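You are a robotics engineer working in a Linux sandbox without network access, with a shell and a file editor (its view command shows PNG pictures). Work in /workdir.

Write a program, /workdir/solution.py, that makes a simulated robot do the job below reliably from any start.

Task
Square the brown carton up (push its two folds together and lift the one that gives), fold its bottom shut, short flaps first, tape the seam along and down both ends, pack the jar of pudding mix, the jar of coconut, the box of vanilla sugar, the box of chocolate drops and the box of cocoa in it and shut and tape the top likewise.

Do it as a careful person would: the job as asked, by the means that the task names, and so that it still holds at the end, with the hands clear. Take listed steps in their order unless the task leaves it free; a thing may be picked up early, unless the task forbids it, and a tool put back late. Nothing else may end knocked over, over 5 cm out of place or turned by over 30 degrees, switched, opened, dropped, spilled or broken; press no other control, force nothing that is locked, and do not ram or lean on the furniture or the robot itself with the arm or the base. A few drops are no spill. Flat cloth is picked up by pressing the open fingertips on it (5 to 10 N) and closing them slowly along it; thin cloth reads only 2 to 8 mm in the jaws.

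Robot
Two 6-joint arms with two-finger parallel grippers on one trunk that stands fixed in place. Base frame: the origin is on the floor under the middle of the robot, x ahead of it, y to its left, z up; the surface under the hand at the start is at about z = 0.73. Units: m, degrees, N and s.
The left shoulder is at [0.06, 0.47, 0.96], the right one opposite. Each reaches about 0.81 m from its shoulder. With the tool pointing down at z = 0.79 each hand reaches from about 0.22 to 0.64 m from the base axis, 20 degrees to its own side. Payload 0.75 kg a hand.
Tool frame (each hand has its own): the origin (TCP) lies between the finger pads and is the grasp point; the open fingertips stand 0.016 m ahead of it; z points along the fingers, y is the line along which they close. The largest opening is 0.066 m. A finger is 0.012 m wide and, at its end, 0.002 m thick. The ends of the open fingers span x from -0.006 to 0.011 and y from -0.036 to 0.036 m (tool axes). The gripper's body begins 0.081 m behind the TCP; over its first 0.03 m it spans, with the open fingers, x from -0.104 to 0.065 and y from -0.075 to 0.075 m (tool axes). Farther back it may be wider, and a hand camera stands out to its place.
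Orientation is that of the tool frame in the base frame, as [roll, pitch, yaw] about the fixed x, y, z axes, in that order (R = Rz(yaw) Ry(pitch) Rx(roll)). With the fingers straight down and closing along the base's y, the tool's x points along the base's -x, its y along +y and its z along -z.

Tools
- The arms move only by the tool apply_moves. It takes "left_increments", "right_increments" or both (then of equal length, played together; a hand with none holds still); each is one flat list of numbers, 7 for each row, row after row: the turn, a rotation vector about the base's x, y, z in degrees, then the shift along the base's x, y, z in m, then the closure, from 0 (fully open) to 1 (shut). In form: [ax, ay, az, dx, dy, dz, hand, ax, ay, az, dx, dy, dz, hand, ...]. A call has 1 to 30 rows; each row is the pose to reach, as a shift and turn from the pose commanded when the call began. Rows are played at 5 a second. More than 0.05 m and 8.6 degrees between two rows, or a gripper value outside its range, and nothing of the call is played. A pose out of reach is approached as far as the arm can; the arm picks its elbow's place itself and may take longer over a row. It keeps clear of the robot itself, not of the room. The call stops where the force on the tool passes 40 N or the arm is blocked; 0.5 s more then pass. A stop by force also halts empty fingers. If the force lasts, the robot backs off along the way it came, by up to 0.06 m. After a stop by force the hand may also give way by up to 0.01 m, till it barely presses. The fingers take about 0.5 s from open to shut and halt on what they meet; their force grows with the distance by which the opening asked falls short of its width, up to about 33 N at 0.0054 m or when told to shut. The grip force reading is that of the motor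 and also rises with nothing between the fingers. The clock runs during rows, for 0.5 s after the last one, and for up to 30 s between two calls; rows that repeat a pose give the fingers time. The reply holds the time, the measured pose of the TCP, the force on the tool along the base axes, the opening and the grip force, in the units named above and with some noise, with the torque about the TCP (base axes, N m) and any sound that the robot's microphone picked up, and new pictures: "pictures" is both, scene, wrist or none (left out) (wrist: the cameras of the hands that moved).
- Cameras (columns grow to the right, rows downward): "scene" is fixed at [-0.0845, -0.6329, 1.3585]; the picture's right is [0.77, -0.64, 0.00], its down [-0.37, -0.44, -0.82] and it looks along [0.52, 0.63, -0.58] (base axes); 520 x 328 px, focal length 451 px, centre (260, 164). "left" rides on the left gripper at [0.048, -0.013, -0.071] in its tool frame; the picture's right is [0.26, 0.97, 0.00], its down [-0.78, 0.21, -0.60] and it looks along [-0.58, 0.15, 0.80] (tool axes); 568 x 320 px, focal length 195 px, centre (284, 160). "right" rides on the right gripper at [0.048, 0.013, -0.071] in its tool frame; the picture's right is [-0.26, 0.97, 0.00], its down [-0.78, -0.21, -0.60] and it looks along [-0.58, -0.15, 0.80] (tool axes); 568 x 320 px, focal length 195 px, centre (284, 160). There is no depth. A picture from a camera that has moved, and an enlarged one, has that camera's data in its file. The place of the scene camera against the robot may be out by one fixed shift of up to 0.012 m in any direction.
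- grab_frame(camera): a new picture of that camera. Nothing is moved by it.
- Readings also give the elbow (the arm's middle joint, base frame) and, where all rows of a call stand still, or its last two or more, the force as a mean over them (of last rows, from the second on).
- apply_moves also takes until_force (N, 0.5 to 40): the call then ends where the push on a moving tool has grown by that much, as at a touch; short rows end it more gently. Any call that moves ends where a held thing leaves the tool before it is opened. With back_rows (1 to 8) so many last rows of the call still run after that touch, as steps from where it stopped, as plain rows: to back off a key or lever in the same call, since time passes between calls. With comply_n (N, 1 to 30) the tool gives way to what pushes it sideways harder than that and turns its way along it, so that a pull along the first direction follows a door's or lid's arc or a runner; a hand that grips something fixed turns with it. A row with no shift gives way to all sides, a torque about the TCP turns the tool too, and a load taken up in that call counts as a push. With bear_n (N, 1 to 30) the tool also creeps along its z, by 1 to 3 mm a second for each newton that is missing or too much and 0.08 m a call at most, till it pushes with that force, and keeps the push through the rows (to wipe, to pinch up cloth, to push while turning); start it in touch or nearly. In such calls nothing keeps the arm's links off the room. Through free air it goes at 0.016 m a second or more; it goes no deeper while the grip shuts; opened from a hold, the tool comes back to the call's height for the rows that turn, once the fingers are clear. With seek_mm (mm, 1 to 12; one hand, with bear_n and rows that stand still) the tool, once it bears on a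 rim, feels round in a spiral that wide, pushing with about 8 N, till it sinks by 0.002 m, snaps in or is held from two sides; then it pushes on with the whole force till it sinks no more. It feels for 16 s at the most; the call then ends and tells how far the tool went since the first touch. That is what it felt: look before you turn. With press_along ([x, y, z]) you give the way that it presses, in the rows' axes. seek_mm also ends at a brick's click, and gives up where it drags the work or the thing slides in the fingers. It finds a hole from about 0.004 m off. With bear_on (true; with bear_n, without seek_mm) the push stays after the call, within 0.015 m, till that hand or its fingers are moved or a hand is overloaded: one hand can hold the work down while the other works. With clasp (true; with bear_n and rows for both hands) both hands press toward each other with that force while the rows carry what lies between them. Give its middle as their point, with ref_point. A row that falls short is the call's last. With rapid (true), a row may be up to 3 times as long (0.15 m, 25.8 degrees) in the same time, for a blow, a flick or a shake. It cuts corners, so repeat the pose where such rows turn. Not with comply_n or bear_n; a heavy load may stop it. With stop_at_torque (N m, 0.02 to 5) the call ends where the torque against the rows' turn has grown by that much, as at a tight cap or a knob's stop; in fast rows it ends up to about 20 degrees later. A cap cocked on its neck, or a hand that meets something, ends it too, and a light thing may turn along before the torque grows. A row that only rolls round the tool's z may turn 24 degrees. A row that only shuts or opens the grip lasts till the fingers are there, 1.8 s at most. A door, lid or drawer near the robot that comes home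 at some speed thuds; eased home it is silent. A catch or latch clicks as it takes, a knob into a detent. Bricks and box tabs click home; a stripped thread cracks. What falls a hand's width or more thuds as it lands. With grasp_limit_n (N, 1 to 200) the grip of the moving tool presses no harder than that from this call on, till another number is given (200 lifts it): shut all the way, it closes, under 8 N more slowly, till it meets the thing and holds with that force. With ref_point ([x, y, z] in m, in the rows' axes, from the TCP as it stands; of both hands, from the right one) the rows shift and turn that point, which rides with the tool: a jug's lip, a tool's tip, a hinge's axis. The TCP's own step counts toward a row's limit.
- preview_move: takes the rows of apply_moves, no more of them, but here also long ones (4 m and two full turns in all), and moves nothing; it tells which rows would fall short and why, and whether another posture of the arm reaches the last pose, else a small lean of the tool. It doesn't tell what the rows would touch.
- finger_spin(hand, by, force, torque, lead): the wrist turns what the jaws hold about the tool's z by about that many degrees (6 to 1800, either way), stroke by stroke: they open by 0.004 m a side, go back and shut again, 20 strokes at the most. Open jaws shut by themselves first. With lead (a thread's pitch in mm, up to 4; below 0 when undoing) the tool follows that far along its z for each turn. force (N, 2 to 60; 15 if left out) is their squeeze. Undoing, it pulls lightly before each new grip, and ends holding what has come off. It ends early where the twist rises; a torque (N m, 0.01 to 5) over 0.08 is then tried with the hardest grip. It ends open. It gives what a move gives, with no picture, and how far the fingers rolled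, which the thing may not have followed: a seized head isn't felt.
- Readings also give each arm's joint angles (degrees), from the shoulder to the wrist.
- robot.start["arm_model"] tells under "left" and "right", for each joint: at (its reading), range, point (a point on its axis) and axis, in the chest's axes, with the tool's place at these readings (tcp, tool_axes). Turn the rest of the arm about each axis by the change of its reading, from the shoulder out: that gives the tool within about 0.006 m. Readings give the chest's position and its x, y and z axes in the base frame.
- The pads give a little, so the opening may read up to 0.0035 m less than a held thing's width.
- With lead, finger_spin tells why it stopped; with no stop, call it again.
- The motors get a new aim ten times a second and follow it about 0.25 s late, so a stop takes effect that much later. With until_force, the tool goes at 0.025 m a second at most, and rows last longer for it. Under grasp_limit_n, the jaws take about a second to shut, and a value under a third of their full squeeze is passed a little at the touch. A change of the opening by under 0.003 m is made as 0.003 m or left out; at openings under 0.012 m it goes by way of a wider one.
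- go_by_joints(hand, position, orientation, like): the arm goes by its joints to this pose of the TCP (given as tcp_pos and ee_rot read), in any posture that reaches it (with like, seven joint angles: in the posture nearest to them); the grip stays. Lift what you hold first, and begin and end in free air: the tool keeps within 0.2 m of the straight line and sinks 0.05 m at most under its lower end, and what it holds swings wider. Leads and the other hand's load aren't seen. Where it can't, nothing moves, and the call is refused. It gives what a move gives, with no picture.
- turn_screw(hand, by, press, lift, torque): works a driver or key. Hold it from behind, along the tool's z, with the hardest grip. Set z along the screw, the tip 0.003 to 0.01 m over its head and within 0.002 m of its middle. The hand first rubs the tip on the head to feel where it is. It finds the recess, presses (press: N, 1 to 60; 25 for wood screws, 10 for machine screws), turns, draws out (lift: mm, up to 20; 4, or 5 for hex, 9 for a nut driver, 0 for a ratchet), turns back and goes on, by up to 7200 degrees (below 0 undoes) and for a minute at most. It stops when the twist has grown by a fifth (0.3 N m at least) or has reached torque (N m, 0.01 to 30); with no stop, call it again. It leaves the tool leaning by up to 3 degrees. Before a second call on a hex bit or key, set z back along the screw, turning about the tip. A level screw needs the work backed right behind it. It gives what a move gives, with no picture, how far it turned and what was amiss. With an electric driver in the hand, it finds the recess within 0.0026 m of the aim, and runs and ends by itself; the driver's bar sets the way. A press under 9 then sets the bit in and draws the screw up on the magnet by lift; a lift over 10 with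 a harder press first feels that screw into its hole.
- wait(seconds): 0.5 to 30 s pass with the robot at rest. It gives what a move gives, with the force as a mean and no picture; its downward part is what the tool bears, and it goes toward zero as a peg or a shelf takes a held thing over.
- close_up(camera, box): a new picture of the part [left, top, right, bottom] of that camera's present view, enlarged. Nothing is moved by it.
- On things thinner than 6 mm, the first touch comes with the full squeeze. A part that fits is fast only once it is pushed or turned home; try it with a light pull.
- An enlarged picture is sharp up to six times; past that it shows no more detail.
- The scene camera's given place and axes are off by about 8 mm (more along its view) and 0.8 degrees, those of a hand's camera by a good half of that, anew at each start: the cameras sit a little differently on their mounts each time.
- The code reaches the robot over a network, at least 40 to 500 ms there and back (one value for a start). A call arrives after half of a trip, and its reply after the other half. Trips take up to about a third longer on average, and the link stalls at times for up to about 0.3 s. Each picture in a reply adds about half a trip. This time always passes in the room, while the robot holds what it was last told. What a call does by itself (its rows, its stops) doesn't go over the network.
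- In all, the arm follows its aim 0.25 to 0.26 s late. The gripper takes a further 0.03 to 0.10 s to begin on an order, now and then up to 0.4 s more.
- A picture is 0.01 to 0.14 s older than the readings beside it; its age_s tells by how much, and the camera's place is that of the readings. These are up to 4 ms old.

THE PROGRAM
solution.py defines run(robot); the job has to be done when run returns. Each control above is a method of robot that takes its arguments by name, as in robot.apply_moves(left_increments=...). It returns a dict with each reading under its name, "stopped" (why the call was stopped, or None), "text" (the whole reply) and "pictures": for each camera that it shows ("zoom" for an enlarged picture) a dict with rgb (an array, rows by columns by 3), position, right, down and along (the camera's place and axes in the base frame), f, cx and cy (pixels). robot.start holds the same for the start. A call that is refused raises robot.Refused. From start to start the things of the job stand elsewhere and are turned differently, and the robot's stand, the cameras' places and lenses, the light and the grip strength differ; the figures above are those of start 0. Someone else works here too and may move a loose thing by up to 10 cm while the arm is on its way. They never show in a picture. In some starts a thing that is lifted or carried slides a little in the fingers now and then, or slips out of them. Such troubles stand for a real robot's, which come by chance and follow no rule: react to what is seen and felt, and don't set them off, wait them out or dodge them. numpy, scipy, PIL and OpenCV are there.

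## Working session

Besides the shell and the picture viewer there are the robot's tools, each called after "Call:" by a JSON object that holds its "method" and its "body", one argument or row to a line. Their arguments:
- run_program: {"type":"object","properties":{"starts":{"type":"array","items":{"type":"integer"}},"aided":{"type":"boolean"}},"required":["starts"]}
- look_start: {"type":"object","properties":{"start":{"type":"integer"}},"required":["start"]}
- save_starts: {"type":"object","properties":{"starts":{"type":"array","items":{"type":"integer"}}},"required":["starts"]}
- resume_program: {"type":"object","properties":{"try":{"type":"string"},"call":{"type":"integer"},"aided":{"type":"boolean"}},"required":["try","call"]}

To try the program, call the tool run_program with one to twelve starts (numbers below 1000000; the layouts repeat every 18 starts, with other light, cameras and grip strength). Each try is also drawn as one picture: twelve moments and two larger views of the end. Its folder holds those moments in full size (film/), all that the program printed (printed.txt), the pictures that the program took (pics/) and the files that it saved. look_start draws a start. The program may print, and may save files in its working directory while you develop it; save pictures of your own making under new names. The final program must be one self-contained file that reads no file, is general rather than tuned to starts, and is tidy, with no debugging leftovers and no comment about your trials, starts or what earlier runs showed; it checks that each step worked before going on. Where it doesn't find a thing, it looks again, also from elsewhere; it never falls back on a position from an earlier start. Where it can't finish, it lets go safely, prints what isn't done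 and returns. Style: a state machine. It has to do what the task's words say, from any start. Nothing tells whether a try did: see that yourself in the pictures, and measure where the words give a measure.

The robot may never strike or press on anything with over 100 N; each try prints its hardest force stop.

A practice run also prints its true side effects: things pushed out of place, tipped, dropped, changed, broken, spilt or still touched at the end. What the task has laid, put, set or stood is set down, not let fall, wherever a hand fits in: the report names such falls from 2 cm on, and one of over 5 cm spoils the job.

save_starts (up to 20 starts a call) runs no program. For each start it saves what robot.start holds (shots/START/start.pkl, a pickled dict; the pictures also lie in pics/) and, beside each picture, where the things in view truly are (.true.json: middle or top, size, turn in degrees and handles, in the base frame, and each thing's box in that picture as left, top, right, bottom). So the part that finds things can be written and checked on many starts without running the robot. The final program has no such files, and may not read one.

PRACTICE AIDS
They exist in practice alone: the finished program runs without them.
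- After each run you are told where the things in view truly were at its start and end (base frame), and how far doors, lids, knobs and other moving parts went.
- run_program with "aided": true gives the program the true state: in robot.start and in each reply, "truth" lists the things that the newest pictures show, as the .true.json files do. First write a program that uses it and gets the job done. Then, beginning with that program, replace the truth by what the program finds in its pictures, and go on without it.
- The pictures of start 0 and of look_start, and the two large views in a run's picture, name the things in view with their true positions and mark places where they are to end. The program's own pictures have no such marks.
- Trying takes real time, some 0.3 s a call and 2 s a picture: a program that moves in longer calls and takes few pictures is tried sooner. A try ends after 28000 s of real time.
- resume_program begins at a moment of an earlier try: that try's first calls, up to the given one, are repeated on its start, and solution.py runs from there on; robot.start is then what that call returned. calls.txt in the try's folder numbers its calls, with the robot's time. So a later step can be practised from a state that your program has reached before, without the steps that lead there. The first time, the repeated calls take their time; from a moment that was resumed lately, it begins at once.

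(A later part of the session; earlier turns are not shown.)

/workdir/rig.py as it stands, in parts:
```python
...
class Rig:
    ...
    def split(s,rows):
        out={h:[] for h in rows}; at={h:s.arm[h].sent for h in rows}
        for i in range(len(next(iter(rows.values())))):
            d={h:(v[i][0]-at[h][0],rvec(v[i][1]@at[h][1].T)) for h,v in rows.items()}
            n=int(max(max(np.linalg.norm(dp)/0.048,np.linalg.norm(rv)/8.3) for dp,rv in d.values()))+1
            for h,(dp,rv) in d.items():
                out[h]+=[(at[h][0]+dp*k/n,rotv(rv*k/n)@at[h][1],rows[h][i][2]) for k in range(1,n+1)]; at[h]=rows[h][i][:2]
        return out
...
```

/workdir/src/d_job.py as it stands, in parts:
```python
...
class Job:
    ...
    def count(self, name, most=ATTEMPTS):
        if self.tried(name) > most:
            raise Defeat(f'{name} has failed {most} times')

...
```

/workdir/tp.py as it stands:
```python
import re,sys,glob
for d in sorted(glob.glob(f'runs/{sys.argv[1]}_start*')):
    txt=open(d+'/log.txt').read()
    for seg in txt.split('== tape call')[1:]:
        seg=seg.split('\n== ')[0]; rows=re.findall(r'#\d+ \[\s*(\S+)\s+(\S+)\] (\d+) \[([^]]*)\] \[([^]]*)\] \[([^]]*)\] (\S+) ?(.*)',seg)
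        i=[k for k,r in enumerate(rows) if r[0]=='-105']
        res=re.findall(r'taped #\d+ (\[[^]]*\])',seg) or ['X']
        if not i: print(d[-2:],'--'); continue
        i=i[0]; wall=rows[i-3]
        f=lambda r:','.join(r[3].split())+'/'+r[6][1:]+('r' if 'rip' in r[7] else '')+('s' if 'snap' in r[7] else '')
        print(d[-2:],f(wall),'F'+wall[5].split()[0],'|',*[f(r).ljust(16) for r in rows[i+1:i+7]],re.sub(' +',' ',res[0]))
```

```bash
cd /workdir && cat src/c_vis.py
```

```text
# ---------------------------------------------------------------- seeing

LENS = {LEFT: np.array([0.048, -0.013, -0.071]), RIGHT: np.array([0.048, 0.013, -0.071])}
LENS_AXES = {LEFT: np.array([[.2567, .9665, 0], [-.7748, .206, -.5977], [-.5778, .153, .8017]]),
             RIGHT: np.array([[-.2567, .9665, 0], [-.7748, -.206, -.5977], [-.5778, -.153, .8017]])}
WRIST_FOCAL, WRIST_PICTURE = 195., (568, 320)
# How far joint zeros, a camera's place and its turn may be out.
HAND_SPREAD = np.array([1, 0.5, 0.5, 2.5, 2, 2] + [0.004] * 3 + [0.45] * 3)
SCENE_SPREAD = np.array([0.012] * 3 + [0.8] * 3)
# The outlines of the fingers, shut and open, in the left hand's picture.
FINGER_OUTLINES = [([(290, 113), (190, 140), (110, 115), (20, 230), (20, 330), (290, 330)],
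                    [(234, 95), (130, 92), (0, 85), (-50, 230), (-50, 330), (145, 330)]),
                   ([(284, 113), (385, 175), (440, 175), (540, 230), (540, 330), (284, 330)],
                    [(335, 128), (480, 185), (540, 200), (620, 230), (620, 330), (350, 330)])]
STAND_EDGE = np.array([[0.135, y, 0.8, 0.03] for y in np.arange(-0.7, 0.7, 0.04)])
# The range of hue, and the least strength, of each colour.
COLOURS = {'brown': (30, 70, 0.26), 'yellow': (66, 105, 0.26), 'red': (-35, 27, 0.2), 'green': (105, 200, 0.12),
           'warm': (-30, 75, 0.26), 'pudding': (25, 50, 0.22), 'tape': (45, 85, 0.75)}
CELL = 0.004
GOOD_FIT = 0.55


def soft(value, low, high, width):
    return np.clip(np.minimum(value - low, high - value) / width + 0.5, 0, 1)


def sample(image, at):
    return map_coordinates(image, [at[..., 1], at[..., 0]], order=1, mode='nearest')


def finger_mask(hand, opening):
    mask = np.zeros(WRIST_PICTURE[::-1], np.uint8)
    for shut, wide in FINGER_OUTLINES:
        outline = np.array(shut) + np.subtract(wide, shut) * opening / OPEN
        if hand == RIGHT:
            outline[:, 0] = WRIST_PICTURE[0] - outline[:, 0]
        cv2.fillPoly(mask, [outline.astype(np.int32)], 1)
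    return cv2.dilate(mask, np.ones((7, 7), np.uint8))


def lens_pose(hand, q, errors):
    """Place and axes of a hand's camera, from the read joint angles and the hand's errors."""
    arm = links(hand, q + errors[:6])
    return arm.p + arm.R @ (LENS[hand] + errors[6:9]), LENS_AXES[hand] @ (arm.R @ turn(errors[9:])).T


def project(points, pose, focal=WRIST_FOCAL, centre=np.divide(WRIST_PICTURE, 2)):
    local = (points - pose[0]) @ pose[1].T
    return local[..., :2] / np.maximum(local[..., 2:], 1e-3) * focal + centre - 0.5, local[..., 2]


def gaze(hand, target, azimuth, dip, distance, roll=0):
    """The goal from which a hand's camera sees the target just over its open fingertips."""
    ray = tool(azimuth, dip, roll)
    R = ray @ Ry(22)
    return Goal(target - ray[:, 2] * distance - R @ LENS[hand], R, OPEN)


class View:
    """A picture, with the robot's own parts masked out."""
    weight, spacing, inset = 1, 6, 0.5

    def __init__(self, camera, picture, rig, errors):
        self.camera, self.rgb = camera, picture['rgb']
        self.focal, self.centre = picture['f'], np.array([picture['cx'], picture['cy']])
        self.given = np.array(picture['position']), np.array([picture[k] for k in ('right', 'down', 'along')])
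        self.blind = np.zeros(self.rgb.shape[:2], np.uint8)
        self.scores = {}
        balls = [STAND_EDGE] + [rig.arm[hand].balls(rig.joints(hand)) for hand in HANDS if hand != camera]
        if camera in HANDS:
            self.q, self.opening = rig.arm[camera].read_joints(rig.reading), rig.opening(camera)
            self.blind = finger_mask(camera, self.opening)
            balls.append(moved(rig.arm[camera].load, *rig.pose(camera)))
        self.pose = self.corrected(errors)
        balls = np.vstack(balls)
        for at, depth, radius in zip(*self.project(balls[:, :3]), balls[:, 3]):
            if depth > 0.03 and np.abs(at).max() < 2000:
                cv2.circle(self.blind, at.astype(int).tolist(), int(1.3 * radius * self.focal / depth) + 3, 1, -1)

    def corrected(self, errors):
        p, axes = self.given
        if self.camera not in HANDS:
            return p + errors[:3], turn(errors[3:]) @ axes
        read, true = lens_pose(self.camera, self.q, np.zeros(12)), lens_pose(self.camera, self.q, errors)
        return true[0] + p - read[0], axes @ np.linalg.solve(read[1], true[1])

    def project(self, points, pose=None):
        return project(points, pose or self.pose, self.focal, self.centre)

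    @cached_property
    def colours(self):
        """Hue, strength of colour and brightness of each pixel, freed of the light's cast."""
        light = cv2.GaussianBlur(self.rgb.astype(np.float32), (0, 0), 0.7) + 4
        ratios, bright = -np.diff(np.log(light), axis=2), light.max(2)
        grey = (np.abs(ratios).max(2) < 0.2) & (bright > 70) & (bright < 245) & (self.blind == 0)
        if grey.sum() > 500:
            ratios -= np.median(ratios[grey], axis=0)
        hue = wrap(np.degrees(np.arctan2(ratios[..., 1], ratios[..., 0])) - 80) + 80
        return hue, np.hypot(ratios[..., 0], ratios[..., 1]), bright

    def score(self, colour):
        """How much each pixel is of that colour, from 0 to 1."""
        if colour not in self.scores:
            hue, strength, bright = self.colours
            if colour == 'bare':
                rough = cv2.morphologyEx(np.log(bright), cv2.MORPH_GRADIENT, np.ones((3, 3), np.uint8))
                plain = np.maximum(soft(strength, -1, 0.25, 0.1), soft(hue, 35, 72, 6) * soft(strength, 0, 0.9, 0.1))
                self.scores[colour] = plain * soft(rough, -1, 0.3, 0.1) * (bright > 45)
            else:
                low, high, least = COLOURS[colour]
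                score = soft(hue, low, high, 10) * soft(strength, least, 9, least / 2)
                gaps = np.ones((5, 5) if colour in ('yellow', 'red', 'green') else (1, 1), np.uint8)
                self.scores[colour] = cv2.morphologyEx(score, cv2.MORPH_CLOSE, gaps)
        return self.scores[colour]

    def shows(self, colour, points):
        """The score of a colour at points; not a number where they are out of sight."""
        pixels, depth = self.project(points)
        inside = ((pixels > 1) & (pixels < np.subtract(self.blind.shape[::-1], 2))).all(-1) & (depth > 0.03)
        return np.where(inside & (sample(self.blind, pixels) == 0), sample(self.score(colour), pixels), np.nan)


class FingerView(View):
    """A hand's open fingertips, dark against the mean of many pictures, seen in its tool frame."""
    weight, spacing, inset = 3, 3, 0

    def __init__(self, views):
        self.camera, self.focal, self.centre = views[0].camera, views[0].focal, views[0].centre
        grey = np.mean([view.rgb.mean(2) for view in views], axis=0)
        dark, light = np.percentile(grey[100:200, 150:420], 20), np.median(grey[90:170, 250:320])
        self.dark = np.clip((light - grey) / (light - dark) * 1.6 - 0.4, 0, 1)
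        self.blind = np.ones_like(views[0].blind)
        self.blind[70:200, 150:420] = 0
        inner = np.mean([view.opening for view in views]) / 2 + 0.0005
        sections = (0.016, 0.005, 0.0003), (-0.024, 0.0129, 0.0185)
        self.parts = [np.array([[0.0031 + x, side * (inner + y), z] for z, half, thick in sections
                                for x in (-half, half) for y in (0, thick)]) for side in (-1, 1)]

    def corrected(self, errors):
        return LENS[self.camera] + errors[6:9], LENS_AXES[self.camera] @ turn(errors[9:]).T

    def score(self, colour):
        return self.dark


class Edges(NamedTuple):
    """Points of a model's outline, each between two of its corners, and where a picture shows them."""
    first: np.ndarray
    second: np.ndarray
    share: np.ndarray
    outward: np.ndarray
    found: np.ndarray
    sought: int

    def misses(self, view, pose, corners):
        points = corners[self.first] * (1 - self.share) + corners[self.second] * self.share
        return ((view.project(points, pose)[0] - self.found) * self.outward).sum(1)


def find_edges(view, pose, parts, colour, reach):
    """Seeks the outline of convex parts in a picture, up to `reach` pixels to either side."""
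    size, corners = np.array(view.blind.shape[::-1]), np.vstack(parts)
    pixels, depth = view.project(corners, pose)
    covered, rows, begin = np.zeros_like(view.blind), [np.zeros((0, 5))], 0
    for part in parts:
        own = np.arange(begin, begin + len(part))
        begin += len(part)
        if depth[own].min() < 0.02:
            continue
        hull = own[cv2.convexHull(pixels[own].astype(np.float32), returnPoints=False).ravel()]
        cv2.fillConvexPoly(covered, np.round(pixels[hull] * 16).astype(np.int32), 1, shift=4)
        for a, b in zip(hull, np.roll(hull, -1)):
            side = pixels[b] - pixels[a]
            count = int(min(norm(side), 600) / view.spacing + 0.8)
            if count:
                outward = unit([side[1], -side[0]])
                outward *= np.sign(outward @ (pixels[a] - pixels[own].mean(0)))
                rows.append(np.c_[np.tile([a, b, *outward], (count, 1)), (np.arange(count) + 0.5) / count])
    rows = np.vstack(rows)
    a, b, outward, share = rows[:, 0].astype(int), rows[:, 1].astype(int), rows[:, 2:4], rows[:, 4:]
    at = view.project(corners[a] * (1 - share) + corners[b] * share, pose)[0]
    keep = (((at > 2) & (at < size - 3)).all(1) & (sample(view.blind, at) == 0)
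            & (sample(covered, at + outward * 2) == 0) & (sample(covered, at + outward * 5) == 0))
    a, b, outward, share, at = a[keep], b[keep], outward[keep], share[keep], at[keep]
    offsets = np.arange(-reach - 4, reach + 4.1)
    lines = at[:, None] + outward[:, None] * offsets[:, None]
    sums = np.cumsum(sample(view.score(colour), lines), axis=1)
    drop = (sums[:, 3:-5] - sums[:, :-8] - sums[:, 7:-1] + sums[:, 4:-4]) / 3
    hidden = (sample(view.blind, lines) > 0) | ((lines < 1) | (lines > size - 2)).any(2)
    drop[hidden[:, 4:-4] | hidden[:, 1:-7] | hidden[:, 7:-1]] = 0
    best = np.argmax(drop * (1 - 0.3 * (offsets[4:-4] / reach) ** 2), axis=1)
    keep, offset = drop[np.arange(len(best)), best] > 0.4, offsets[4:-4][best]
    lines = at[:, None] + outward[:, None] * (offset[:, None] + np.arange(-2.5, 2.6))[..., None]
    slope = np.maximum(-np.diff(sample(view.score(colour), lines), axis=1), 0) + 1e-6
    found = at + outward * (offset + slope @ np.arange(-2, 2.1) / slope.sum(1) + view.inset)[:, None]
    return Edges(a[keep], b[keep], share[keep], outward[keep], found[keep], len(at))


class Fit(NamedTuple):
    x: np.ndarray
    quality: float     # the share of the visible outline that the pictures bear out
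    doubt: np.ndarray  # the standard error of each number


def fit(views, model, x, spread, colour, reaches):
    """Fits the numbers x, known to within `spread`; model(x) gives parts and camera pose for each view."""
    x, spread = np.array(x, float), np.array(spread, float)
    guess, quality, normal = x.copy(), 0., np.eye(len(x))
    for reach in reaches:
        edges = [find_edges(view, pose, parts, colour, reach) for view, (parts, pose) in zip(views, model(x))]

        def misses(x):
            return np.concatenate([edge.misses(view, pose, np.vstack(parts))
                                   for view, edge, (parts, pose) in zip(views, edges, model(x))])

        miss = misses(x)
        if len(miss) < 8:
            return Fit(x, 0., spread)
        slopes = np.array([(misses(x + nudge) - miss) * 100 for nudge in np.diag(spread) / 100]).T
        trust = np.concatenate([np.full(len(edge.first), view.weight) for view, edge in zip(views, edges)])
        change, scale = np.zeros(len(x)), max(0.8, reach / 6)
        for _ in range(6):
            weights = trust / (scale ** 2 + (miss + slopes @ change) ** 2) / 9
            normal = slopes.T @ (slopes * weights[:, None]) + np.eye(len(x))
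            change = np.linalg.solve(normal, -slopes.T @ (weights * miss) - (x - guess) / spread)
        x = x + change * spread
        quality = (np.abs(miss + slopes @ change) < 1.8).sum() / sum(edge.sought for edge in edges)
    return Fit(x, quality, np.sqrt(np.diag(np.linalg.inv(normal))) * spread)


def placed(parts, x, y, yaw):
    return [on_table(x, y) + part @ Rz(yaw).T for part in parts]


def fit_shape(views, shape, x, spread, colour, reaches):
    """Fits x, y, yaw and whatever else shape() takes."""
    def model(x):
        parts = placed(shape(*x[3:]), *x[:3])
        return [(parts, view.pose) for view in views]
    return fit(views, model, x, spread, colour, reaches)


class Chart:
    """How much of a colour the views show, on average, in each cell of a level plane."""

    def __init__(self, views, colour, height, area):
        self.corner = np.array([area[0], area[2]])
        self.xy = np.stack(np.meshgrid(np.arange(*area[:2], CELL), np.arange(*area[2:], CELL)), axis=2)
        points = np.dstack([self.xy, np.full(self.xy.shape[:2], TABLE + height)])
        total, self.seen = 0, 0
        for view in views:
            pixels, depth = view.project(points)
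            pixels = np.clip(pixels, -9, 2000).astype(np.float32)
            weight = cv2.remap(1 - view.blind, pixels, None, cv2.INTER_NEAREST) * (depth > 0.03) / (np.abs(depth) + 0.2)
            total = total + weight * cv2.remap(view.score(colour).astype(np.float32), pixels, None, cv2.INTER_LINEAR)
            self.seen = self.seen + weight
        self.share = (total / np.maximum(self.seen, 1e-6)).astype(np.float32)

    def matches(self, parts, yaws, count=1):
        """The places (x, y, yaw, contrast) where the parts' footprint stands out best from its rim."""
        half = int(np.linalg.norm(np.vstack(parts)[:, :2], axis=1).max() / CELL) + 5
        contrast = []
        for yaw in yaws:
            inside = np.zeros((len(parts), 2 * half + 1, 2 * half + 1), np.uint8)
            for mask, part in zip(inside, placed(parts, 0, 0, yaw)):
                outline = cv2.convexHull(np.round((part[:, :2] / CELL + half) * 16).astype(np.int32))
                cv2.fillConvexPoly(mask, outline, 1, shift=4)
            rim = cv2.dilate(inside.max(0), np.ones((7, 7), np.uint8)) - inside.max(0)
            kernel = np.mean([mask / mask.sum() for mask in inside], axis=0) - 0.6 * rim / rim.sum()
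            contrast.append(cv2.filter2D(self.share, -1, kernel, borderType=cv2.BORDER_CONSTANT))
        best, which, places = np.max(contrast, axis=0), np.argmax(contrast, axis=0), []
        for _ in range(count):
            cell = np.unravel_index(best.argmax(), best.shape)
            places.append(np.array([*self.xy[cell], yaws[which[cell]], best[cell]]))
            best[np.linalg.norm(self.xy - self.xy[cell], axis=2) < 0.04] = -1
        return places

    def around(self, x, y, radius):
        return self.share[np.linalg.norm(self.xy - [x, y], axis=2) < radius]


class Sight:
    """The cameras, and the errors of their mounts and of the arms' joint zeros."""

    def __init__(self, rig):
        self.rig = rig
        self.errors = {LEFT: np.zeros(12), RIGHT: np.zeros(12), 'scene': np.zeros(6)}

    def look(self, *cameras):
        return [View(camera, self.rig.call('grab_frame', camera=camera)['pictures'][camera], self.rig,
                     self.errors[camera]) for camera in cameras]

    def telling_goals(self, hand, outline, count):
        """Goals whose pictures of an outline on the table together tell most about a hand's errors."""
        dice, mask, middle, options = np.random.default_rng(1), finger_mask(hand, OPEN), outline.mean(0), []
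        spread = np.r_[HAND_SPREAD, 0.01, 0.01, 1]

        def picture(q, x):
            points = middle + (outline - middle) @ Rz(x[14]).T + [x[12], x[13], 0]
            return project(points, lens_pose(hand, q, x[:12]))[0]

        for _ in range(3000):
            goal = gaze(hand, middle + np.r_[dice.uniform(-0.07, 0.07, 2), 0],
                        heading(middle - SHOULDER[hand]) + dice.uniform(-60, 60), dice.uniform(25, 80),
                        dice.uniform(0.2, 0.42), dice.uniform(-110, 110))
            q = joints_for(hand, goal.p, goal.R)
            if not easy(q) or self.rig.room(hand, q) < 0.03:
                continue
            pixels = picture(q, np.zeros(15))
            seen = ((pixels > 4) & (pixels < np.subtract(WRIST_PICTURE, 4))).all(1) & (sample(mask, pixels) == 0)
            if seen.mean() > 0.55:
                slopes = np.array([(picture(q, nudge) - pixels)[seen].ravel() * 50 for nudge in np.diag(spread) / 100])
                options.append((slopes @ slopes.T, q, goal))
            if len(options) == 120:
                break
        known, chosen = np.eye(15), []
        for _ in range(min(count, len(options))):
            chosen.append(options.pop(np.argmax([np.linalg.slogdet(known + gain)[1] for gain, _, _ in options])))
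            known += chosen[-1][0]
        start = self.rig.arm[hand].q
        tour = min(itertools.permutations(chosen), key=lambda tour: np.abs(
            np.diff([start] + [q for _, q, _ in tour], axis=0)).max(1, initial=0).sum())
        return [goal for _, _, goal in tour]

    def calibrate(self, views, parts, place):
        """Finds the errors together with the place (x, y, yaw) of a known brown shape."""
        fingers = [FingerView([view for view in views if view.camera == hand]) for hand in HANDS]

        def errors(x):
            return {LEFT: x[3:15], RIGHT: x[15:27], 'scene': x[27:]}

        def model(x):
            shape = placed(parts, *x[:3])
            return [(getattr(view, 'parts', shape), view.corrected(errors(x)[view.camera])) for view in views + fingers]

        found = fit(views + fingers, model, np.r_[place[:3], np.zeros(30)],
                    np.r_[0.04, 0.04, 6, HAND_SPREAD, HAND_SPREAD, SCENE_SPREAD], 'brown', [30, 20, 14, 9, 6, 4, 3])
        if found.quality < 0.6:
            raise Trouble('the pictures of the carton do not agree')
        self.errors = errors(found.x)
        for hand in HANDS:
            self.rig.arm[hand].rezero(self.errors[hand][:6])
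        for view in views:
            view.pose = view.corrected(self.errors[view.camera])
        return found.x[:3]


# ---------------------------------------------------------------- the things

CARD, FLAP, LENGTH, WIDTH = 0.0035, 0.075, 0.22, 0.15
LEAFLET_LEAN = 32


def lying_carton(opened=2.):
    """The carton on its front wall, opened by an angle: x runs along its folds, y to the left."""
    rising, facing = Z * sin(opened) - Y * cos(opened), Y * sin(opened) + Z * cos(opened)
    corner = Z * CARD - Y * LENGTH / 2 - X * 0.1255
    walls = [(corner, Y * LENGTH, -Z, 0), (corner + rising * WIDTH, Y * LENGTH, Z, 0),
             (corner + Y * LENGTH, rising * WIDTH, facing, CARD), (corner, rising * WIDTH, -facing, CARD)]
    return [slab(origin + X * inset, X * (0.251 - 2 * inset), across, outward * CARD)
            for origin, across, outward, inset in walls]


@dataclass
class Thing:
    """Something on the table, found by the colour of the parts that mark it."""
    name: str
    colour: str
    size: tuple
    marks: list
    level: float
    yaws: range
    waist: float = None       # its width where it is held
    balls: np.ndarray = None  # its shape, to keep clear when it is carried
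    place: np.ndarray = None

    def __post_init__(self):
        length, width, height = self.size
        if self.balls is None:
            self.waist = width
            self.balls = np.array([[x * (length / 2 - 0.018), y * (width / 2 - 0.018), z, 0.02]
                                   for x in (-1, 1) for y in (-1, 1) for z in (0.02, height - 0.02)])

    @property
    def turns(self):
        """Whether its yaw matters."""
        return len(self.yaws) > 1

    def box(self):
        return standing_box(*self.place, self.size[0] / 2, self.size[1] / 2, self.size[2])

    def fit(self, views, place):
        """The best fit near a place; if it is poor, other yaws are tried."""
        best = None
        for more in (0, 90, 30, -30, 60, -60) if self.yaws[-1] > 90 else (0, 10, -10) if self.turns else (0,):
            found = fit_shape(views, lambda: self.marks, np.add(place, [0, 0, more]), [0.01, 0.01, 12], self.colour,
                              [14, 9, 6, 4, 3])
            best = found if best is None or found.quality > best.quality else best
            if best.quality > 0.85:
                break
        return best

    def candidates(self, views, area, count=1):
        """Fitted places, the likeliest first."""
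        fits, level = [], [mark for mark in self.marks if mark[:, 2].min() < self.level]
        for *place, contrast in Chart(views, self.colour, self.level, area).matches(level, self.yaws, count):
            if contrast > 0.15 or not fits:
                found = self.fit(views, place)
                fits.append(found._replace(quality=found.quality * min(1, contrast / 0.4)))
        return sorted(fits, key=lambda found: -found.quality)


def jar(name):
    return Thing(name, 'yellow', (0.054, 0.054, 0.066), [drum(0, 0, 0.0259, 0.057, 0.066)], 0.062, range(1))


def brownness(jar, views):
    """How much of a jar's side the views show in the brown of pudding mix."""
    total, count, foot = 0., 1., on_table(*jar.place[:2])
    for view in views:
        toward = view.pose[0] - foot
        side = np.array([foot + Rz(heading(toward) + angle) @ [0.024, 0, z]
                         for angle in range(-60, 61, 10) for z in np.arange(0.006, 0.046, 0.003)])
        scores, weight = view.shows('pudding', side), max(0, norm(unit(toward)[:2]) - 0.4) / (toward @ toward)
        total, count = total + weight * np.nansum(scores), count + weight * np.isfinite(scores).sum()
    return total / count


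def packet(name, colour, length, width, height):
    shape = block([-length / 2, -width / 2, 0], [length / 2, width / 2, height])
    return Thing(name, colour, (length, width, height), [shape], height * 0.8, range(0, 180, 10))


def goods():
    """In the order of packing."""
    return [jar('jar of pudding mix'), jar('jar of coconut'), packet('box of vanilla sugar', 'yellow', 0.07, 0.04, 0.036),
            packet('box of chocolate drops', 'red', 0.08, 0.045, 0.038), packet('box of cocoa', 'green', 0.052, 0.045, 0.062)]


def tape_gun():
    """Lying on its side; x runs from the handle to the head."""
    handle = block([-0.1535, -0.0286, 0.015], [-0.025, -0.0066, 0.043])
    balls = ([[x, -0.0176, 0.029, 0.016] for x in np.linspace(-0.14, -0.03, 6)]
             + [[0.033 + 0.03 * cos(a), 0.01 + 0.03 * sin(a), 0.029, 0.028] for a in range(0, 360, 45)]
             + [[x, y, z, 0.014] for x, y in ((0.141, -0.05), (0.125, -0.03), (0.1, -0.025)) for z in (0.015, 0.043)])
    return Thing('tape gun', 'warm', (0.31, 0.13, 0.055), [handle, drum(0.033, 0.01, 0.053, 0.005, 0.053)],
                 0.04, range(-180, 180, 6), 0.022, np.array(balls))


def leaflet():
    """Leaning back from its foot, and marked by its three darkest pictures."""
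    pictures = ([(0.194, 0.235), (0.111, 0.201), (0.111, 0.145), (0.194, 0.183)],
                [(-0.004, 0.085), (-0.039, 0.106), (-0.094, 0.085), (-0.091, 0.053), (-0.059, 0.033), (-0.006, 0.057)],
                [(-0.105, 0.097), (-0.195, 0.097), (-0.195, 0.035), (-0.105, 0.035)])
    marks = [np.array([[0, y, z] for y, z in outline]) @ Ry(LEAFLET_LEAN).T for outline in pictures]
    return Thing('leaflet', 'brown', (0.19, 0.42, 0.265), marks, 0.057, range(-40, 41, 5))


def around(place, radius):
    return place[0] - radius, place[0] + radius, place[1] - radius, place[1] + radius


def standing_carton(wall_top, shear=0., short_a=0., short_b=0., long_a=0., long_b=0.):
    """The carton on one end, x along its seam; flaps 'a' are at +x and +y, 'b' opposite."""
    along, across = X * (LENGTH / 2 + CARD), (Y + X * np.radians(shear)) * (WIDTH / 2 + CARD)
    parts = [slab(-along - across, 2 * along, 2 * across, Z * wall_top)]
    for out, half, hinge, height, angle in ((X, across, along, -CARD, short_a), (-X, across, -along, -CARD, short_b),
                                            (Y, along, across, 0, long_a), (-Y, along, -across, 0, long_b)):
        half = half - unit(half) * (CARD + 0.002)
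        parts.append(slab(hinge - out * CARD - half + Z * (wall_top + height), 2 * half,
                          (Z * cos(angle) - out * sin(angle)) * FLAP, (out * cos(angle) + Z * sin(angle)) * CARD))
    return parts


class Carton:
    """What is known of the carton: how it rests, and the numbers of its shape and place."""
    HINGE = {'bottom up': 0.176, 'upright': 0.103}
    SPREAD = {'lying': [10], 'bottom up': [3, 6, 6, 8, 8], 'on its side': [3, 1, 1, 1, 1], 'upright': [3, 6, 6, 8, 8]}

    def __init__(self, rest, numbers):
        self.rest, self.numbers = rest, np.array(numbers, float)

    @property
    def origin(self):
        return on_table(*self.numbers[:2])

    @property
    def yaw(self):
        return self.numbers[2]

    @property
    def axes(self):
        return Rz(self.yaw)

    @property
    def hinge(self):
        """The height of the upper long flaps' creases."""
        return self.HINGE[self.rest]

    def at(self, x, y, z):
        return self.origin + self.axes @ [x, y, z]

    def angle(self, out):
        """How far the upper flap on the side `out` is folded."""
        return self.numbers[4 + np.argmax(np.array([X, -X, Y, -Y]) @ out)]

    def flap_axes(self, out, angle):
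        """For the upper flap on the side `out`, folded by an angle: the way to its edge, and its outer normal."""
        out = self.axes @ out
        return Z * cos(angle) - out * sin(angle), out * cos(angle) + Z * sin(angle)

    def on_flap(self, out, angle, reach, over=0.):
        """The point of that flap `reach` from the middle of its crease, and `over` its middle plane."""
        crease = self.at(out[0] * (LENGTH + CARD) / 2, out[1] * (WIDTH + CARD) / 2, self.hinge - abs(out[0]) * CARD)
        return crease + np.dot([reach, over], self.flap_axes(out, angle))

    def shape(self, *numbers):
        if self.rest == 'on its side':
            return [(part - Z * 0.0525) @ Ry(90) + Z * 0.1135 for part in standing_carton(self.HINGE['upright'], *numbers)]
        return lying_carton(*numbers) if self.rest == 'lying' else standing_carton(self.hinge, *numbers)

    def corners(self):
        return np.vstack(self.shape(*self.numbers[3:]))

    def box(self):
        low, high = self.corners().min(0), self.corners().max(0)
        return Box(self.at(*(low + high) / 2), self.axes, (high - low) / 2)

    def measure(self, views):
        """Fits the numbers to pictures, searching more widely if need be, and tells how well they fit."""
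        spread = np.r_[0.015, 0.015, 5, self.SPREAD[self.rest]]
        found = fit_shape(views, self.shape, self.numbers, spread, 'brown', [20, 12, 7, 4, 3])
        if found.quality < 0.68:
            level = min(self.box().half[2], 0.08)
            places = Chart(views, 'brown', level, around(self.numbers, 0.36)).matches(
                [self.corners()], self.yaw + np.arange(-60, 61, 6), 3)
            for *place, _ in places:
                again = fit_shape(views, self.shape, np.r_[place, self.numbers[3:]], spread * 2, 'brown',
                                  [30, 20, 12, 7, 4, 3])
                found = again if again.quality > found.quality + 0.04 else found
        if max(found.doubt[:2]) > 0.003:
            return 0.
        if found.quality > GOOD_FIT:
            self.numbers = found.x
        return found.quality

    def taped_share(self, views):
        """The share of the seam on which the views show tape to both sides."""
        seam = np.array([[self.at(x, y, self.hinge + CARD) for y in (-0.008, 0.008)] for x in np.linspace(-0.095, 0.095, 20)])
        scores = np.fmax.reduce([view.shows('tape', seam) for view in views]).min(1)
        return (scores > 0.5).sum() / max(1, np.isfinite(scores).sum())
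```

```bash
cd /workdir && python tp.py 082; python t43.py runs/082_start34/m312.pkl runs/082_start34/m632.pkl runs/082_start35/m359.pkl runs/082_start27/m336.pkl 2>&1 | tail -12
```

```text
19 -93,-2,-2/2.7r F15 | -111,6,11/1.6r   -99,7,7/2.3      -88,5,14/2.7     -34,-7,15/2.3r   -21,-3,15/2.3r   2,-3,14/2.3r     [3 9 2]
19 -101,-6,1/2.7r F13 | -103,2,10/1.6    -88,2,11/1.6     -67,2,11/1.6r    -46,1,11/1.6r    -26,1,11/1.6r    2,-0,12/1.6r     [ 4 10 3]
21 -97,-2,-5/2.6r F13 | -103,2,13/1.6r   -88,2,13/1.6     -67,1,13/1.6r    -46,0,13/1.6r    -25,1,13/1.6r    -1,-1,13/1.6r    [ 3 10 2]
21 -102,-3,-1/2.9r F13 | -103,1,12/1.6    -86,2,12/1.6r    -68,1,13/1.6r    -46,1,13/1.6r    -26,-0,13/1.6r   1,0,13/1.6r      [4 9 4]
24 -96,-1,-4/3.1r F15 | -111,11,6/1.8    -96,8,-0/2.9     -86,5,1/4.2      -51,-3,9/6.4     -8,-8,10/4.9     10,-5,8/4.9      [2 0 0]
24 -100,-2,-3/2.9r F13 | -106,3,13/1.8r   -85,-0,14/1.8r   -66,-1,14/1.8r   -45,2,14/1.8r    -26,-1,14/1.8r   -1,-2,14/1.8r    [ 3 11 2]
24 -98,-4,0/2.9r F13 | -107,8,7/1.8     -97,6,4/2.4      -60,-3,10/2.7r   -44,-2,10/2.7r   -25,-1,10/2.7r   1,-0,10/2.7r     [4 9 4]
25 -89,-1,-4/2.9r F17 | -105,7,4/1.8     -97,5,7/2.1      -61,-4,14/2.1r   -43,-2,13/2.1    -25,0,14/2.1     0,-1,13/2.1      [3 1 0]
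25 -87,-0,-5/2.9r F17 | -100,7,3/1.8     -99,8,1/1.8      -81,2,8/2.6      -39,-6,14/2.9    -22,-3,14/2.9    -0,-1,13/2.9     [2 1 2]
25 -100,-1,-5/2.6r F13 | -104,1,15/1.8r   -89,1,15/1.8     -66,1,15/1.8r    -45,1,14/1.8r    -26,2,14/1.8r    -1,-1,14/1.8r    [ 2 10 2]
25 -105,-1,-2/2.9 F13 | -103,0,12/1.8    -89,-0,13/1.8    -66,1,13/1.8r    -44,3,13/1.8r    -25,3,12/1.8     -1,-0,13/1.8r    [3 7 0]
25 -102,-3,-1/2.9 F15 | -107,2,11/1.8    -88,2,13/2.1     -64,0,13/2.1r    -44,2,12/2.1r    -25,1,12/2.1r    2,-1,12/2.1r     [4 9 4]
27 -99,-2,-3/2.3r F13 | -105,2,14/1.6r   -87,3,14/1.6     -67,-0,14/1.6r   -49,3,15/1.6r    -24,0,15/1.6r    -2,-1,15/1.6r    [ 3 10 2]
27 -103,-2,-2/2.7 F13 | -103,0,11/1.6    -87,1,12/1.6r    -67,1,13/1.6r    -46,2,12/1.6r    -27,1,13/1.6r    1,-2,13/1.6r     [ 3 10 4]
28 -91,-1,-5/3.6 F17 | -110,8,5/1.7     -97,8,1/2.3r     -87,6,3/3.6      -34,-6,10/3.6    -18,-4,10/3.2    1,-4,10/1.7      [0 1 0]
28 -102,-1,-3/2.6r F13 | -103,3,11/1.7r   -88,4,10/1.7r    -65,1,11/1.7r    -46,1,11/1.7r    -24,0,11/1.7r    -7,-2,11/1.7r    [ 3 11 3]
29 -87,-2,-5/2.9r F17 | -104,7,4/1.6     -99,9,2/1.8      -83,4,5/2.9r     -38,-8,13/2.6r   -22,-2,13/2.6    4,-2,11/2.6r     [2 7 2]
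29 -100,-6,3/2.9r F13 | -104,-1,11/1.8   -88,2,12/1.8     -66,2,12/1.8r    -46,2,12/1.8r    -25,0,12/1.8r    -1,-2,12/1.8r    [4 9 3]
30 -89,-1,-5/2.7r F17 | -102,7,6/1.6     -98,7,2/2.0      -80,5,2/3.0      -68,3,8/3.8      -18,-5,12/5.6    7,-7,12/5.2      X
30 -98,-1,-5/3.0r F15 | -104,1,14/1.6r   -89,1,14/1.6     -67,-1,15/1.6r   -45,2,14/1.6r    -26,0,15/1.6r    1,-0,15/1.6r     [ 2 10 2]
30 -103,-0,-5/2.7r F13 | -111,7,6/2.0r    -97,10,1/3.0     -66,-6,18/3.4r   -41,-5,18/3.4r   -23,-2,18/3.4r   0,-0,17/3.4r     [ 3 10 2]
31 -92,-1,-6/2.9 F17 | -107,8,6/1.7     -98,9,0/2.2      -87,8,0/3.1      -70,1,8/5.3      X
31 -96,-1,-6/2.1r F13 | -102,6,4/1.7     -99,8,1/2.1      -77,1,10/2.3     -39,-7,12/2.9r   -22,-3,12/2.9    2,-2,12/2.8      [2 1 2]
31 -88,-2,-4/2.9 F17 | -110,8,7/1.7     -97,10,0/2.3     -83,6,3/2.9      -66,2,8/5.0      -6,-13,9/3.7     13,-4,7/2.6      [0 0 0]
31 -92,-2,-5/2.8 F17 | -111,7,10/1.7r   -97,10,0/2.3     -86,9,3/2.9r     -73,6,10/4.3     -51,-2,18/8.1    21,-14,14/3.8r   X
32 -95,-1,-5/2.9r F15 | -108,10,6/1.7r   -99,8,3/2.3      -90,7,3/3.2      -63,-1,11/6.1    -8,-9,10/3.5r    10,-6,9/3.5r     [2 8 2]
32 -99,-7,-1/2.9r F13 | -104,3,8/2.0     -86,0,9/1.7r     -66,1,9/1.7r     -47,1,9/1.7r     -26,1,9/1.7r     -0,0,9/1.7r      [ 4 10 3]
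34 -97,-1,-4/3.4r F13 | -103,2,14/2.0r   -86,1,14/2.0r    -68,1,14/2.0r    -47,-1,14/2.0r   -27,0,14/2.0r    1,2,14/2.0r      [ 2 10 2]
34 -97,-3,-2/3.8 F13 | -104,-1,14/2.0r  -95,5,14/2.0     -65,0,14/2.0r    -46,-1,14/2.0    -24,1,14/2.0r    -4,-0,13/2.0r    [3 9 3]
35 -99,-2,-4/2.5r F13 | -105,2,13/1.9r   -87,1,13/1.9     -66,1,13/1.9r    -46,0,13/1.9r    -24,1,13/1.9r    -1,-1,13/1.9r    [ 2 10 2]
35 -101,-3,-1/2.8r F13 | -105,2,11/1.6    -99,7,5/2.2      -61,-3,10/2.2r   -44,-2,10/2.2    -26,0,10/2.2r    1,0,10/2.2r      [4 7 3]
082_start34/m312.pkl scene tape hue,st 62.0 0.84 card 58.0 0.38
082_start34/m312.pkl left tape hue,st 67.0 1.23 card 58.0 0.41
082_start34/m312.pkl right tape hue,st 32.0 0.12 card 57.0 0.37
082_start34/m632.pkl scene tape hue,st 62.0 0.82 card 58.0 0.39
082_start34/m632.pkl left tape hue,st 67.0 1.27 card 58.0 0.42
082_start34/m632.pkl right tape hue,st 39.0 0.16 card 57.0 0.38
082_start35/m359.pkl scene tape hue,st 64.0 1.19 card 58.0 0.47
082_start35/m359.pkl left tape hue,st 64.0 1.2 card 58.0 0.48
082_start35/m359.pkl right tape hue,st 59.0 0.91 card 58.0 0.46
082_start27/m336.pkl scene tape hue,st 64.0 1.03 card 58.0 0.4
082_start27/m336.pkl left tape hue,st 67.0 1.29 card 58.0 0.42
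082_start27/m336.pkl right tape hue,st 30.0 0.11 card 57.0 0.38
```

View /workdir/m.png

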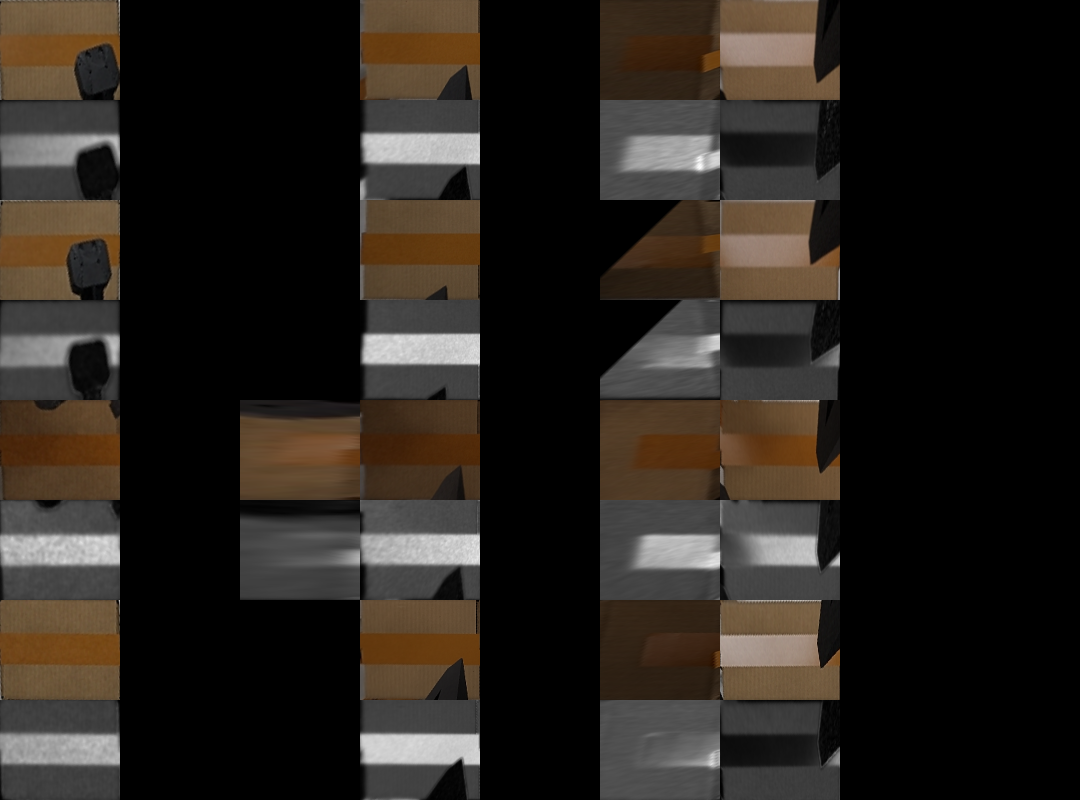

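```bash
cd /workdir && python - <<'E'
import re,glob
for d in sorted(glob.glob('runs/082_start*')):
    txt=open(d+'/log.txt').read()
    for seg in txt.split('== tape call')[1:]:
        seg=seg.split('\n== ')[0]; rows=re.findall(r'#\d+ \[\s*(\S+)\s+(\S+)\] (\d+) \[([^]]*)\] \[([^]]*)\] \[([^]]*)\] (\S+) ?(.*)',seg)
        o=[]
        for r in rows:
            if r[0]=='-105': break
            x=r[3].split(); F=r[5].split()[0]
            if F=='0' or F=='0.':
                o.append(f'({x[0]},{x[2]})')
            else: o.append(f"{x[0]}/{r[6][1:]}"+'r'*r[7].count('rip')+('s' if 'snap' in r[7] else ''))
        print(d[-2:],' '.join(o))
E
grep -h "gun off" runs/082_start{24,25,31,21}/log.txt | head -30
```

```text
19 (-142,9) (-135,-50) -105/2.3 -100/2.3 -99/2.3r -98/2.3 (-136,-40) -102/2.7r -95/2.7 -94/2.7r -93/2.7r (-129,9) (-129,30)
19 (-144,14) (-134,-52) -113/3.0r -106/2.7rs -106/2.7r -101/2.7r (-132,5) (-127,25)
21 (-142,11) (-134,-51) -103/2.6 -100/2.6r -98/2.6r -97/2.6r (-131,8) (-130,29)
21 (-142,13) (-134,-53) -109/2.9 -105/2.9rrs -105/2.9r -102/2.9r (-131,10) (-129,26)
24 (-143,8) (-134,-52) -108/2.9 -103/2.9 -101/2.9 -101/2.9r (-134,-44) -103/3.1 -99/3.1 -97/3.1r -96/3.1r (-132,10) (-129,29)
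24 (-141,8) (-133,-57) -107/2.9 -102/2.9r -101/2.9r -100/2.9r (-132,10) (-131,30)
24 (-145,13) (-134,-52) -106/2.9 -102/2.9rrs -102/2.9r -98/2.9r (-129,8) (-131,28)
25 (-141,10) (-133,-51) -108/2.9 -103/2.9 -101/2.9 -99/2.9 (-136,-41) -99/2.6 -96/2.9 -94/2.9 -92/2.9 (-135,-40) -96/2.9r -91/2.9 -90/2.9r -89/2.9r (-133,10) (-128,31)
25 (-143,9) (-133,-52) -110/2.9 -104/2.9 -102/2.9r -100/2.9 (-134,-41) -107/2.9 -100/2.9 -98/2.9 -96/2.9 (-136,-43) -90/2.9 -87/2.9r -87/2.9 -87/2.9r (-130,11) (-132,30)
25 (-142,9) (-134,-52) -109/2.6 -103/2.6 -102/2.6r -100/2.6r (-130,6) (-131,31)
25 (-139,13) (-135,-53) -113/3.1 -106/2.9rrs -106/2.9r -105/2.9 (-133,8) (-130,25)
25 (-141,12) (-133,-52) -115/2.9 -107/2.9 -107/2.9 -100/2.9r (-137,-45) -106/2.9rrs -104/2.9rs -104/2.9r -102/2.9 (-131,10) (-130,25)
27 (-144,9) (-133,-53) -107/2.3 -101/2.3r -99/2.3r -99/2.3r (-130,6) (-131,28)
27 (-143,12) (-135,-53) -109/2.7 -105/2.7rrs -105/2.7r -103/2.7 (-130,9) (-130,27)
28 (-144,10) (-134,-51) -110/2.9 -102/2.9 -100/2.9 -100/2.9 (-134,-42) -105/2.9 -99/3.2 -96/3.2 -95/3.2 (-134,-42) -100/3.2 -96/3.2 -92/3.2 -91/3.6 (-130,8) (-132,30)
28 (-143,11) (-135,-52) -108/2.9 -103/2.9r -102/2.9r -102/2.6r (-129,5) (-130,27)
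29 (-144,11) (-133,-52) -108/2.6 -102/2.6 -100/2.6 -98/2.6 (-135,-45) -102/2.9 -96/2.9 -94/2.9 -93/2.9 (-136,-43) -99/2.9 -90/2.9r -89/2.9 -87/2.9r (-129,8) (-130,30)
29 (-142,12) (-135,-52) -110/2.9 -105/2.9rrs -106/2.9r -100/2.9r (-131,4) (-128,25)
30 (-152,10) (-140,-51) -112/3.0 -105/3.0 -103/3.0r -102/3.0 (-137,-43) -108/3.0 -103/3.0 -100/2.7r -99/2.7 (-137,-42) -94/2.7 -90/2.7r -90/2.7 -89/2.7r (-130,10) (-132,31)
30 (-144,10) (-134,-51) -110/3.0 -105/2.7 -103/2.7 -101/2.7 (-133,-43) -108/2.7 -101/2.7r -99/3.0 -98/3.0r (-130,8) (-131,29)
30 (-142,12) (-134,-53) -107/2.7 -103/2.7rrs -103/2.7 -103/2.7r (-130,7) (-131,28)
31 (-143,8) (-134,-51) -110/2.3 -102/2.5 -100/2.5r -99/2.5 (-135,-41) -101/2.8 -97/2.8 -96/2.8r -95/2.8 (-135,-41) -98/3.1 -94/2.9 -93/2.9 -92/2.9 (-133,10) (-131,30)
31 (-141,9) (-133,-51) -101/2.1 -97/2.1r -96/2.1 -96/2.1r (-132,9) (-130,30)
31 (-142,8) (-133,-51) -109/2.3 -102/2.6 -100/2.6 -99/2.6 (-135,-41) -104/3.1 -97/2.9 -95/2.9 -94/2.9 (-136,-40) -97/2.9 -93/2.9 -90/2.9 -88/2.9 (-129,10) (-132,30)
31 (-142,8) (-136,-52) -108/2.3 -101/2.6 -99/2.6r -98/2.6 (-134,-42) -102/2.6 -97/2.6 -96/2.6r -95/2.6 (-135,-41) -99/2.6 -94/2.6 -93/2.8r -92/2.8 (-131,9) (-132,31)
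32 (-143,9) (-134,-51) -108/2.9 -101/2.9 -100/2.9 -99/2.6r (-134,-41) -103/2.9 -98/2.9r -96/2.9 -95/2.9r (-129,6) (-131,29)
32 (-144,12) (-134,-54) -111/2.9r -106/2.9r -105/2.9r -99/2.9r (-129,3) (-129,28)
34 (-144,8) (-134,-51) -108/3.1 -101/3.4 -98/3.4r -97/3.4r (-130,8) (-130,30)
34 (-143,14) (-134,-53) -106/3.1 -101/3.4rrs -100/3.4r -97/3.8 (-131,7) (-129,26)
35 (-143,9) (-134,-52) -107/2.5 -102/2.5 -100/2.5r -99/2.5r (-129,7) (-130,29)
35 (-142,12) (-134,-53) -109/2.8 -103/2.8rrs -103/2.8r -101/2.8r (-130,9) (-132,29)
   gun off (gun axes) [-2.  -1.7 -2.6] -48.0 84 model -32 89 fresh 0
   gun off (gun axes) [10.6 -4.4  1.9] -36.0 85 model -31 90 fresh 0
   gun off (gun axes) [-2.9 -0.9 -5.1] -39.0 85 model -26 89 fresh 0
   gun off (gun axes) [ 3.8 -4.4 -6.3] -23.0 89 model -24 89 fresh 0
   gun off (gun axes) [-2.8 -1.8 -3. ] -51.0 84 model -34 89 fresh 0
   gun off (gun axes) [ 4.6 -6.1 -5.3] -31.0 92 model -33 89 fresh 0
   gun off (gun axes) [-7.  -8.9  6.1] -47.0 84 model -31 89 fresh 0
   gun off (gun axes) [-1.5 -7.7 12.3] -33.0 88 model -30 90 fresh 0
   gun off (gun axes) [-3.6 -8.6  5.6] -41.0 86 model -30 89 fresh 0
   gun off (gun axes) [ 0.9 -9.6 12.4] -31.0 89 model -29 89 fresh 0
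   gun off (gun axes) [-2.9 -9.6  2.3] -27.0 88 model -24 90 fresh 0
   gun off (gun axes) [-2.8 -7.   8.5] -24.0 89 model -23 89 fresh 0
   gun off (gun axes) [-4.4 -9.8  6.4] -45.0 86 model -34 89 fresh 0
   gun off (gun axes) [-3.6 -7.1 12.6] -36.0 87 model -33 89 fresh 0
   gun off (gun axes) [-5.6 -9.   7.5] -54.0 83 model -36 89 fresh 0
   gun off (gun axes) [-2.6 -7.6 12.1] -36.0 88 model -34 89 fresh 0
   gun off (gun axes) [-1.5 -4.7  7.5] -40.0 87 model -31 89 fresh 0
   gun off (gun axes) [ 1.1 -3.7 22.8] -79.0 66 model -36 88 fresh 0
   gun off (gun axes) [-0.2 -5.7  6.4] -38.0 87 model -31 89 fresh 0
   gun off (gun axes) [  1.7 -10.    6.9] -34.0 88 model -30 89 fresh 0
   gun off (gun axes) [-0.3 -5.6  7.3] -35.0 86 model -26 89 fresh 0
   gun off (gun axes) [ 5.2 -8.5 21.8] -44.0 78 model -24 90 fresh 0
   gun off (gun axes) [-0.1 -5.7  0.7] -23.0 89 model -22 89 fresh 0
   gun off (gun axes) [ 2.  -2.7 10.9] -26.0 86 model -19 89 fresh 0
   gun off (gun axes) [ -4.1  -4.  -13.3] -30.0 90 model -32 89 fresh 0
   gun off (gun axes) [ 0.6 -5.9 -9.7] -28.0 90 model -31 89 fresh 0
   gun off (gun axes) [ -3.2  -4.2 -14.7] -30.0 90 model -35 89 fresh 0
   gun off (gun axes) [  1.4  -6.7 -11.7] -30.0 90 model -34 89 fresh 0
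```

```bash
cd /workdir && grep -nE "== (hold_shut|tape|stow_gun)|gun off" runs/082_start31/log.txt | head -14; ls runs/082_start31/pics | wc -l; ls runs/082_start31/pics | grep right | grep png | tr '\n' ' '; sed -n 240,250p runs/082_start31/calls.txt; cat mont.py
```

```text
71:== hold_shut call 274 t 497 real 771 cpu 17
74:   gun off (gun axes) [-1.5 -4.7  7.5] -40.0 87 model -31 89 fresh 0
75:== tape call 281 t 513 real 808 cpu 17
101:   gun off (gun axes) [ 1.1 -3.7 22.8] -79.0 66 model -36 88 fresh 0
103:== stow_gun call 320 t 559 real 921 cpu 17
111:== hold_shut call 348 t 606 real 1000 cpu 18
114:   gun off (gun axes) [-0.2 -5.7  6.4] -38.0 87 model -31 89 fresh 0
115:== tape call 356 t 623 real 1026 cpu 18
151:   gun off (gun axes) [  1.7 -10.    6.9] -34.0 88 model -30 89 fresh 0
153:== stow_gun call 403 t 687 real 1198 cpu 19
161:== hold_shut call 430 t 735 real 1291 cpu 19
164:   gun off (gun axes) [-0.3 -5.6  7.3] -35.0 86 model -26 89 fresh 0
165:== tape call 438 t 752 real 1328 cpu 20
211:   gun off (gun axes) [ 5.2 -8.5 21.8] -44.0 78 model -24 90 fresh 0
230
000_right.png 007_right.png 009_right.png 013_right.png 016_right.png 018_right.png 021_right.png 024_right.png 027_right.png 150_right.png 163_right.png 175_right.png 200_right.png 225_right.png 244_right.png 249_right.png 262_right.png 276_right.png 298_right.png 301_right.png 313_right.png 346_right.png 368_right.png 373_right.png 377_right.png 391_right.png 434_right.png 455_right.png 460_right.png 463_right.png 475_right.png 531_right.png 549_right.png 554_right.png 558_right.png 571_right.png 618_right.png 639_right.png 240 424.7 s wait
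241 428.7 s apply_moves
242 428.8 s grab_frame
243 428.9 s grab_frame
244 429.1 s grab_frame
245 434.8 s apply_moves
246 436.0 s apply_moves
247 436.9 s apply_moves
248 438.1 s apply_moves
249 444.1 s apply_moves
250 445.9 s apply_moves
import sys,cv2,numpy as np
ims=[cv2.imread(f) for f in sys.argv[2:]]; cols=int(sys.argv[1]); w=1280//cols
ims=[cv2.resize(i,(w,int(w*0.62)),interpolation=cv2.INTER_CUBIC) for i in ims]
ims=[(255*(i/255.)**0.7).astype(np.uint8) for i in ims]
while len(ims)%cols: ims.append(ims[0]*0)
cv2.imwrite('/workdir/m.png',np.vstack([np.hstack(ims[i:i+cols]) for i in range(0,len(ims),cols)]))
```

```bash
cd /workdir && P=runs/082_start31/pics; python mont.py 2 $P/298_right.png $P/301_right.png $P/313_right.png $P/346_right.png $P/391_right.png $P/434_right.png
```

```text
(no output)
```

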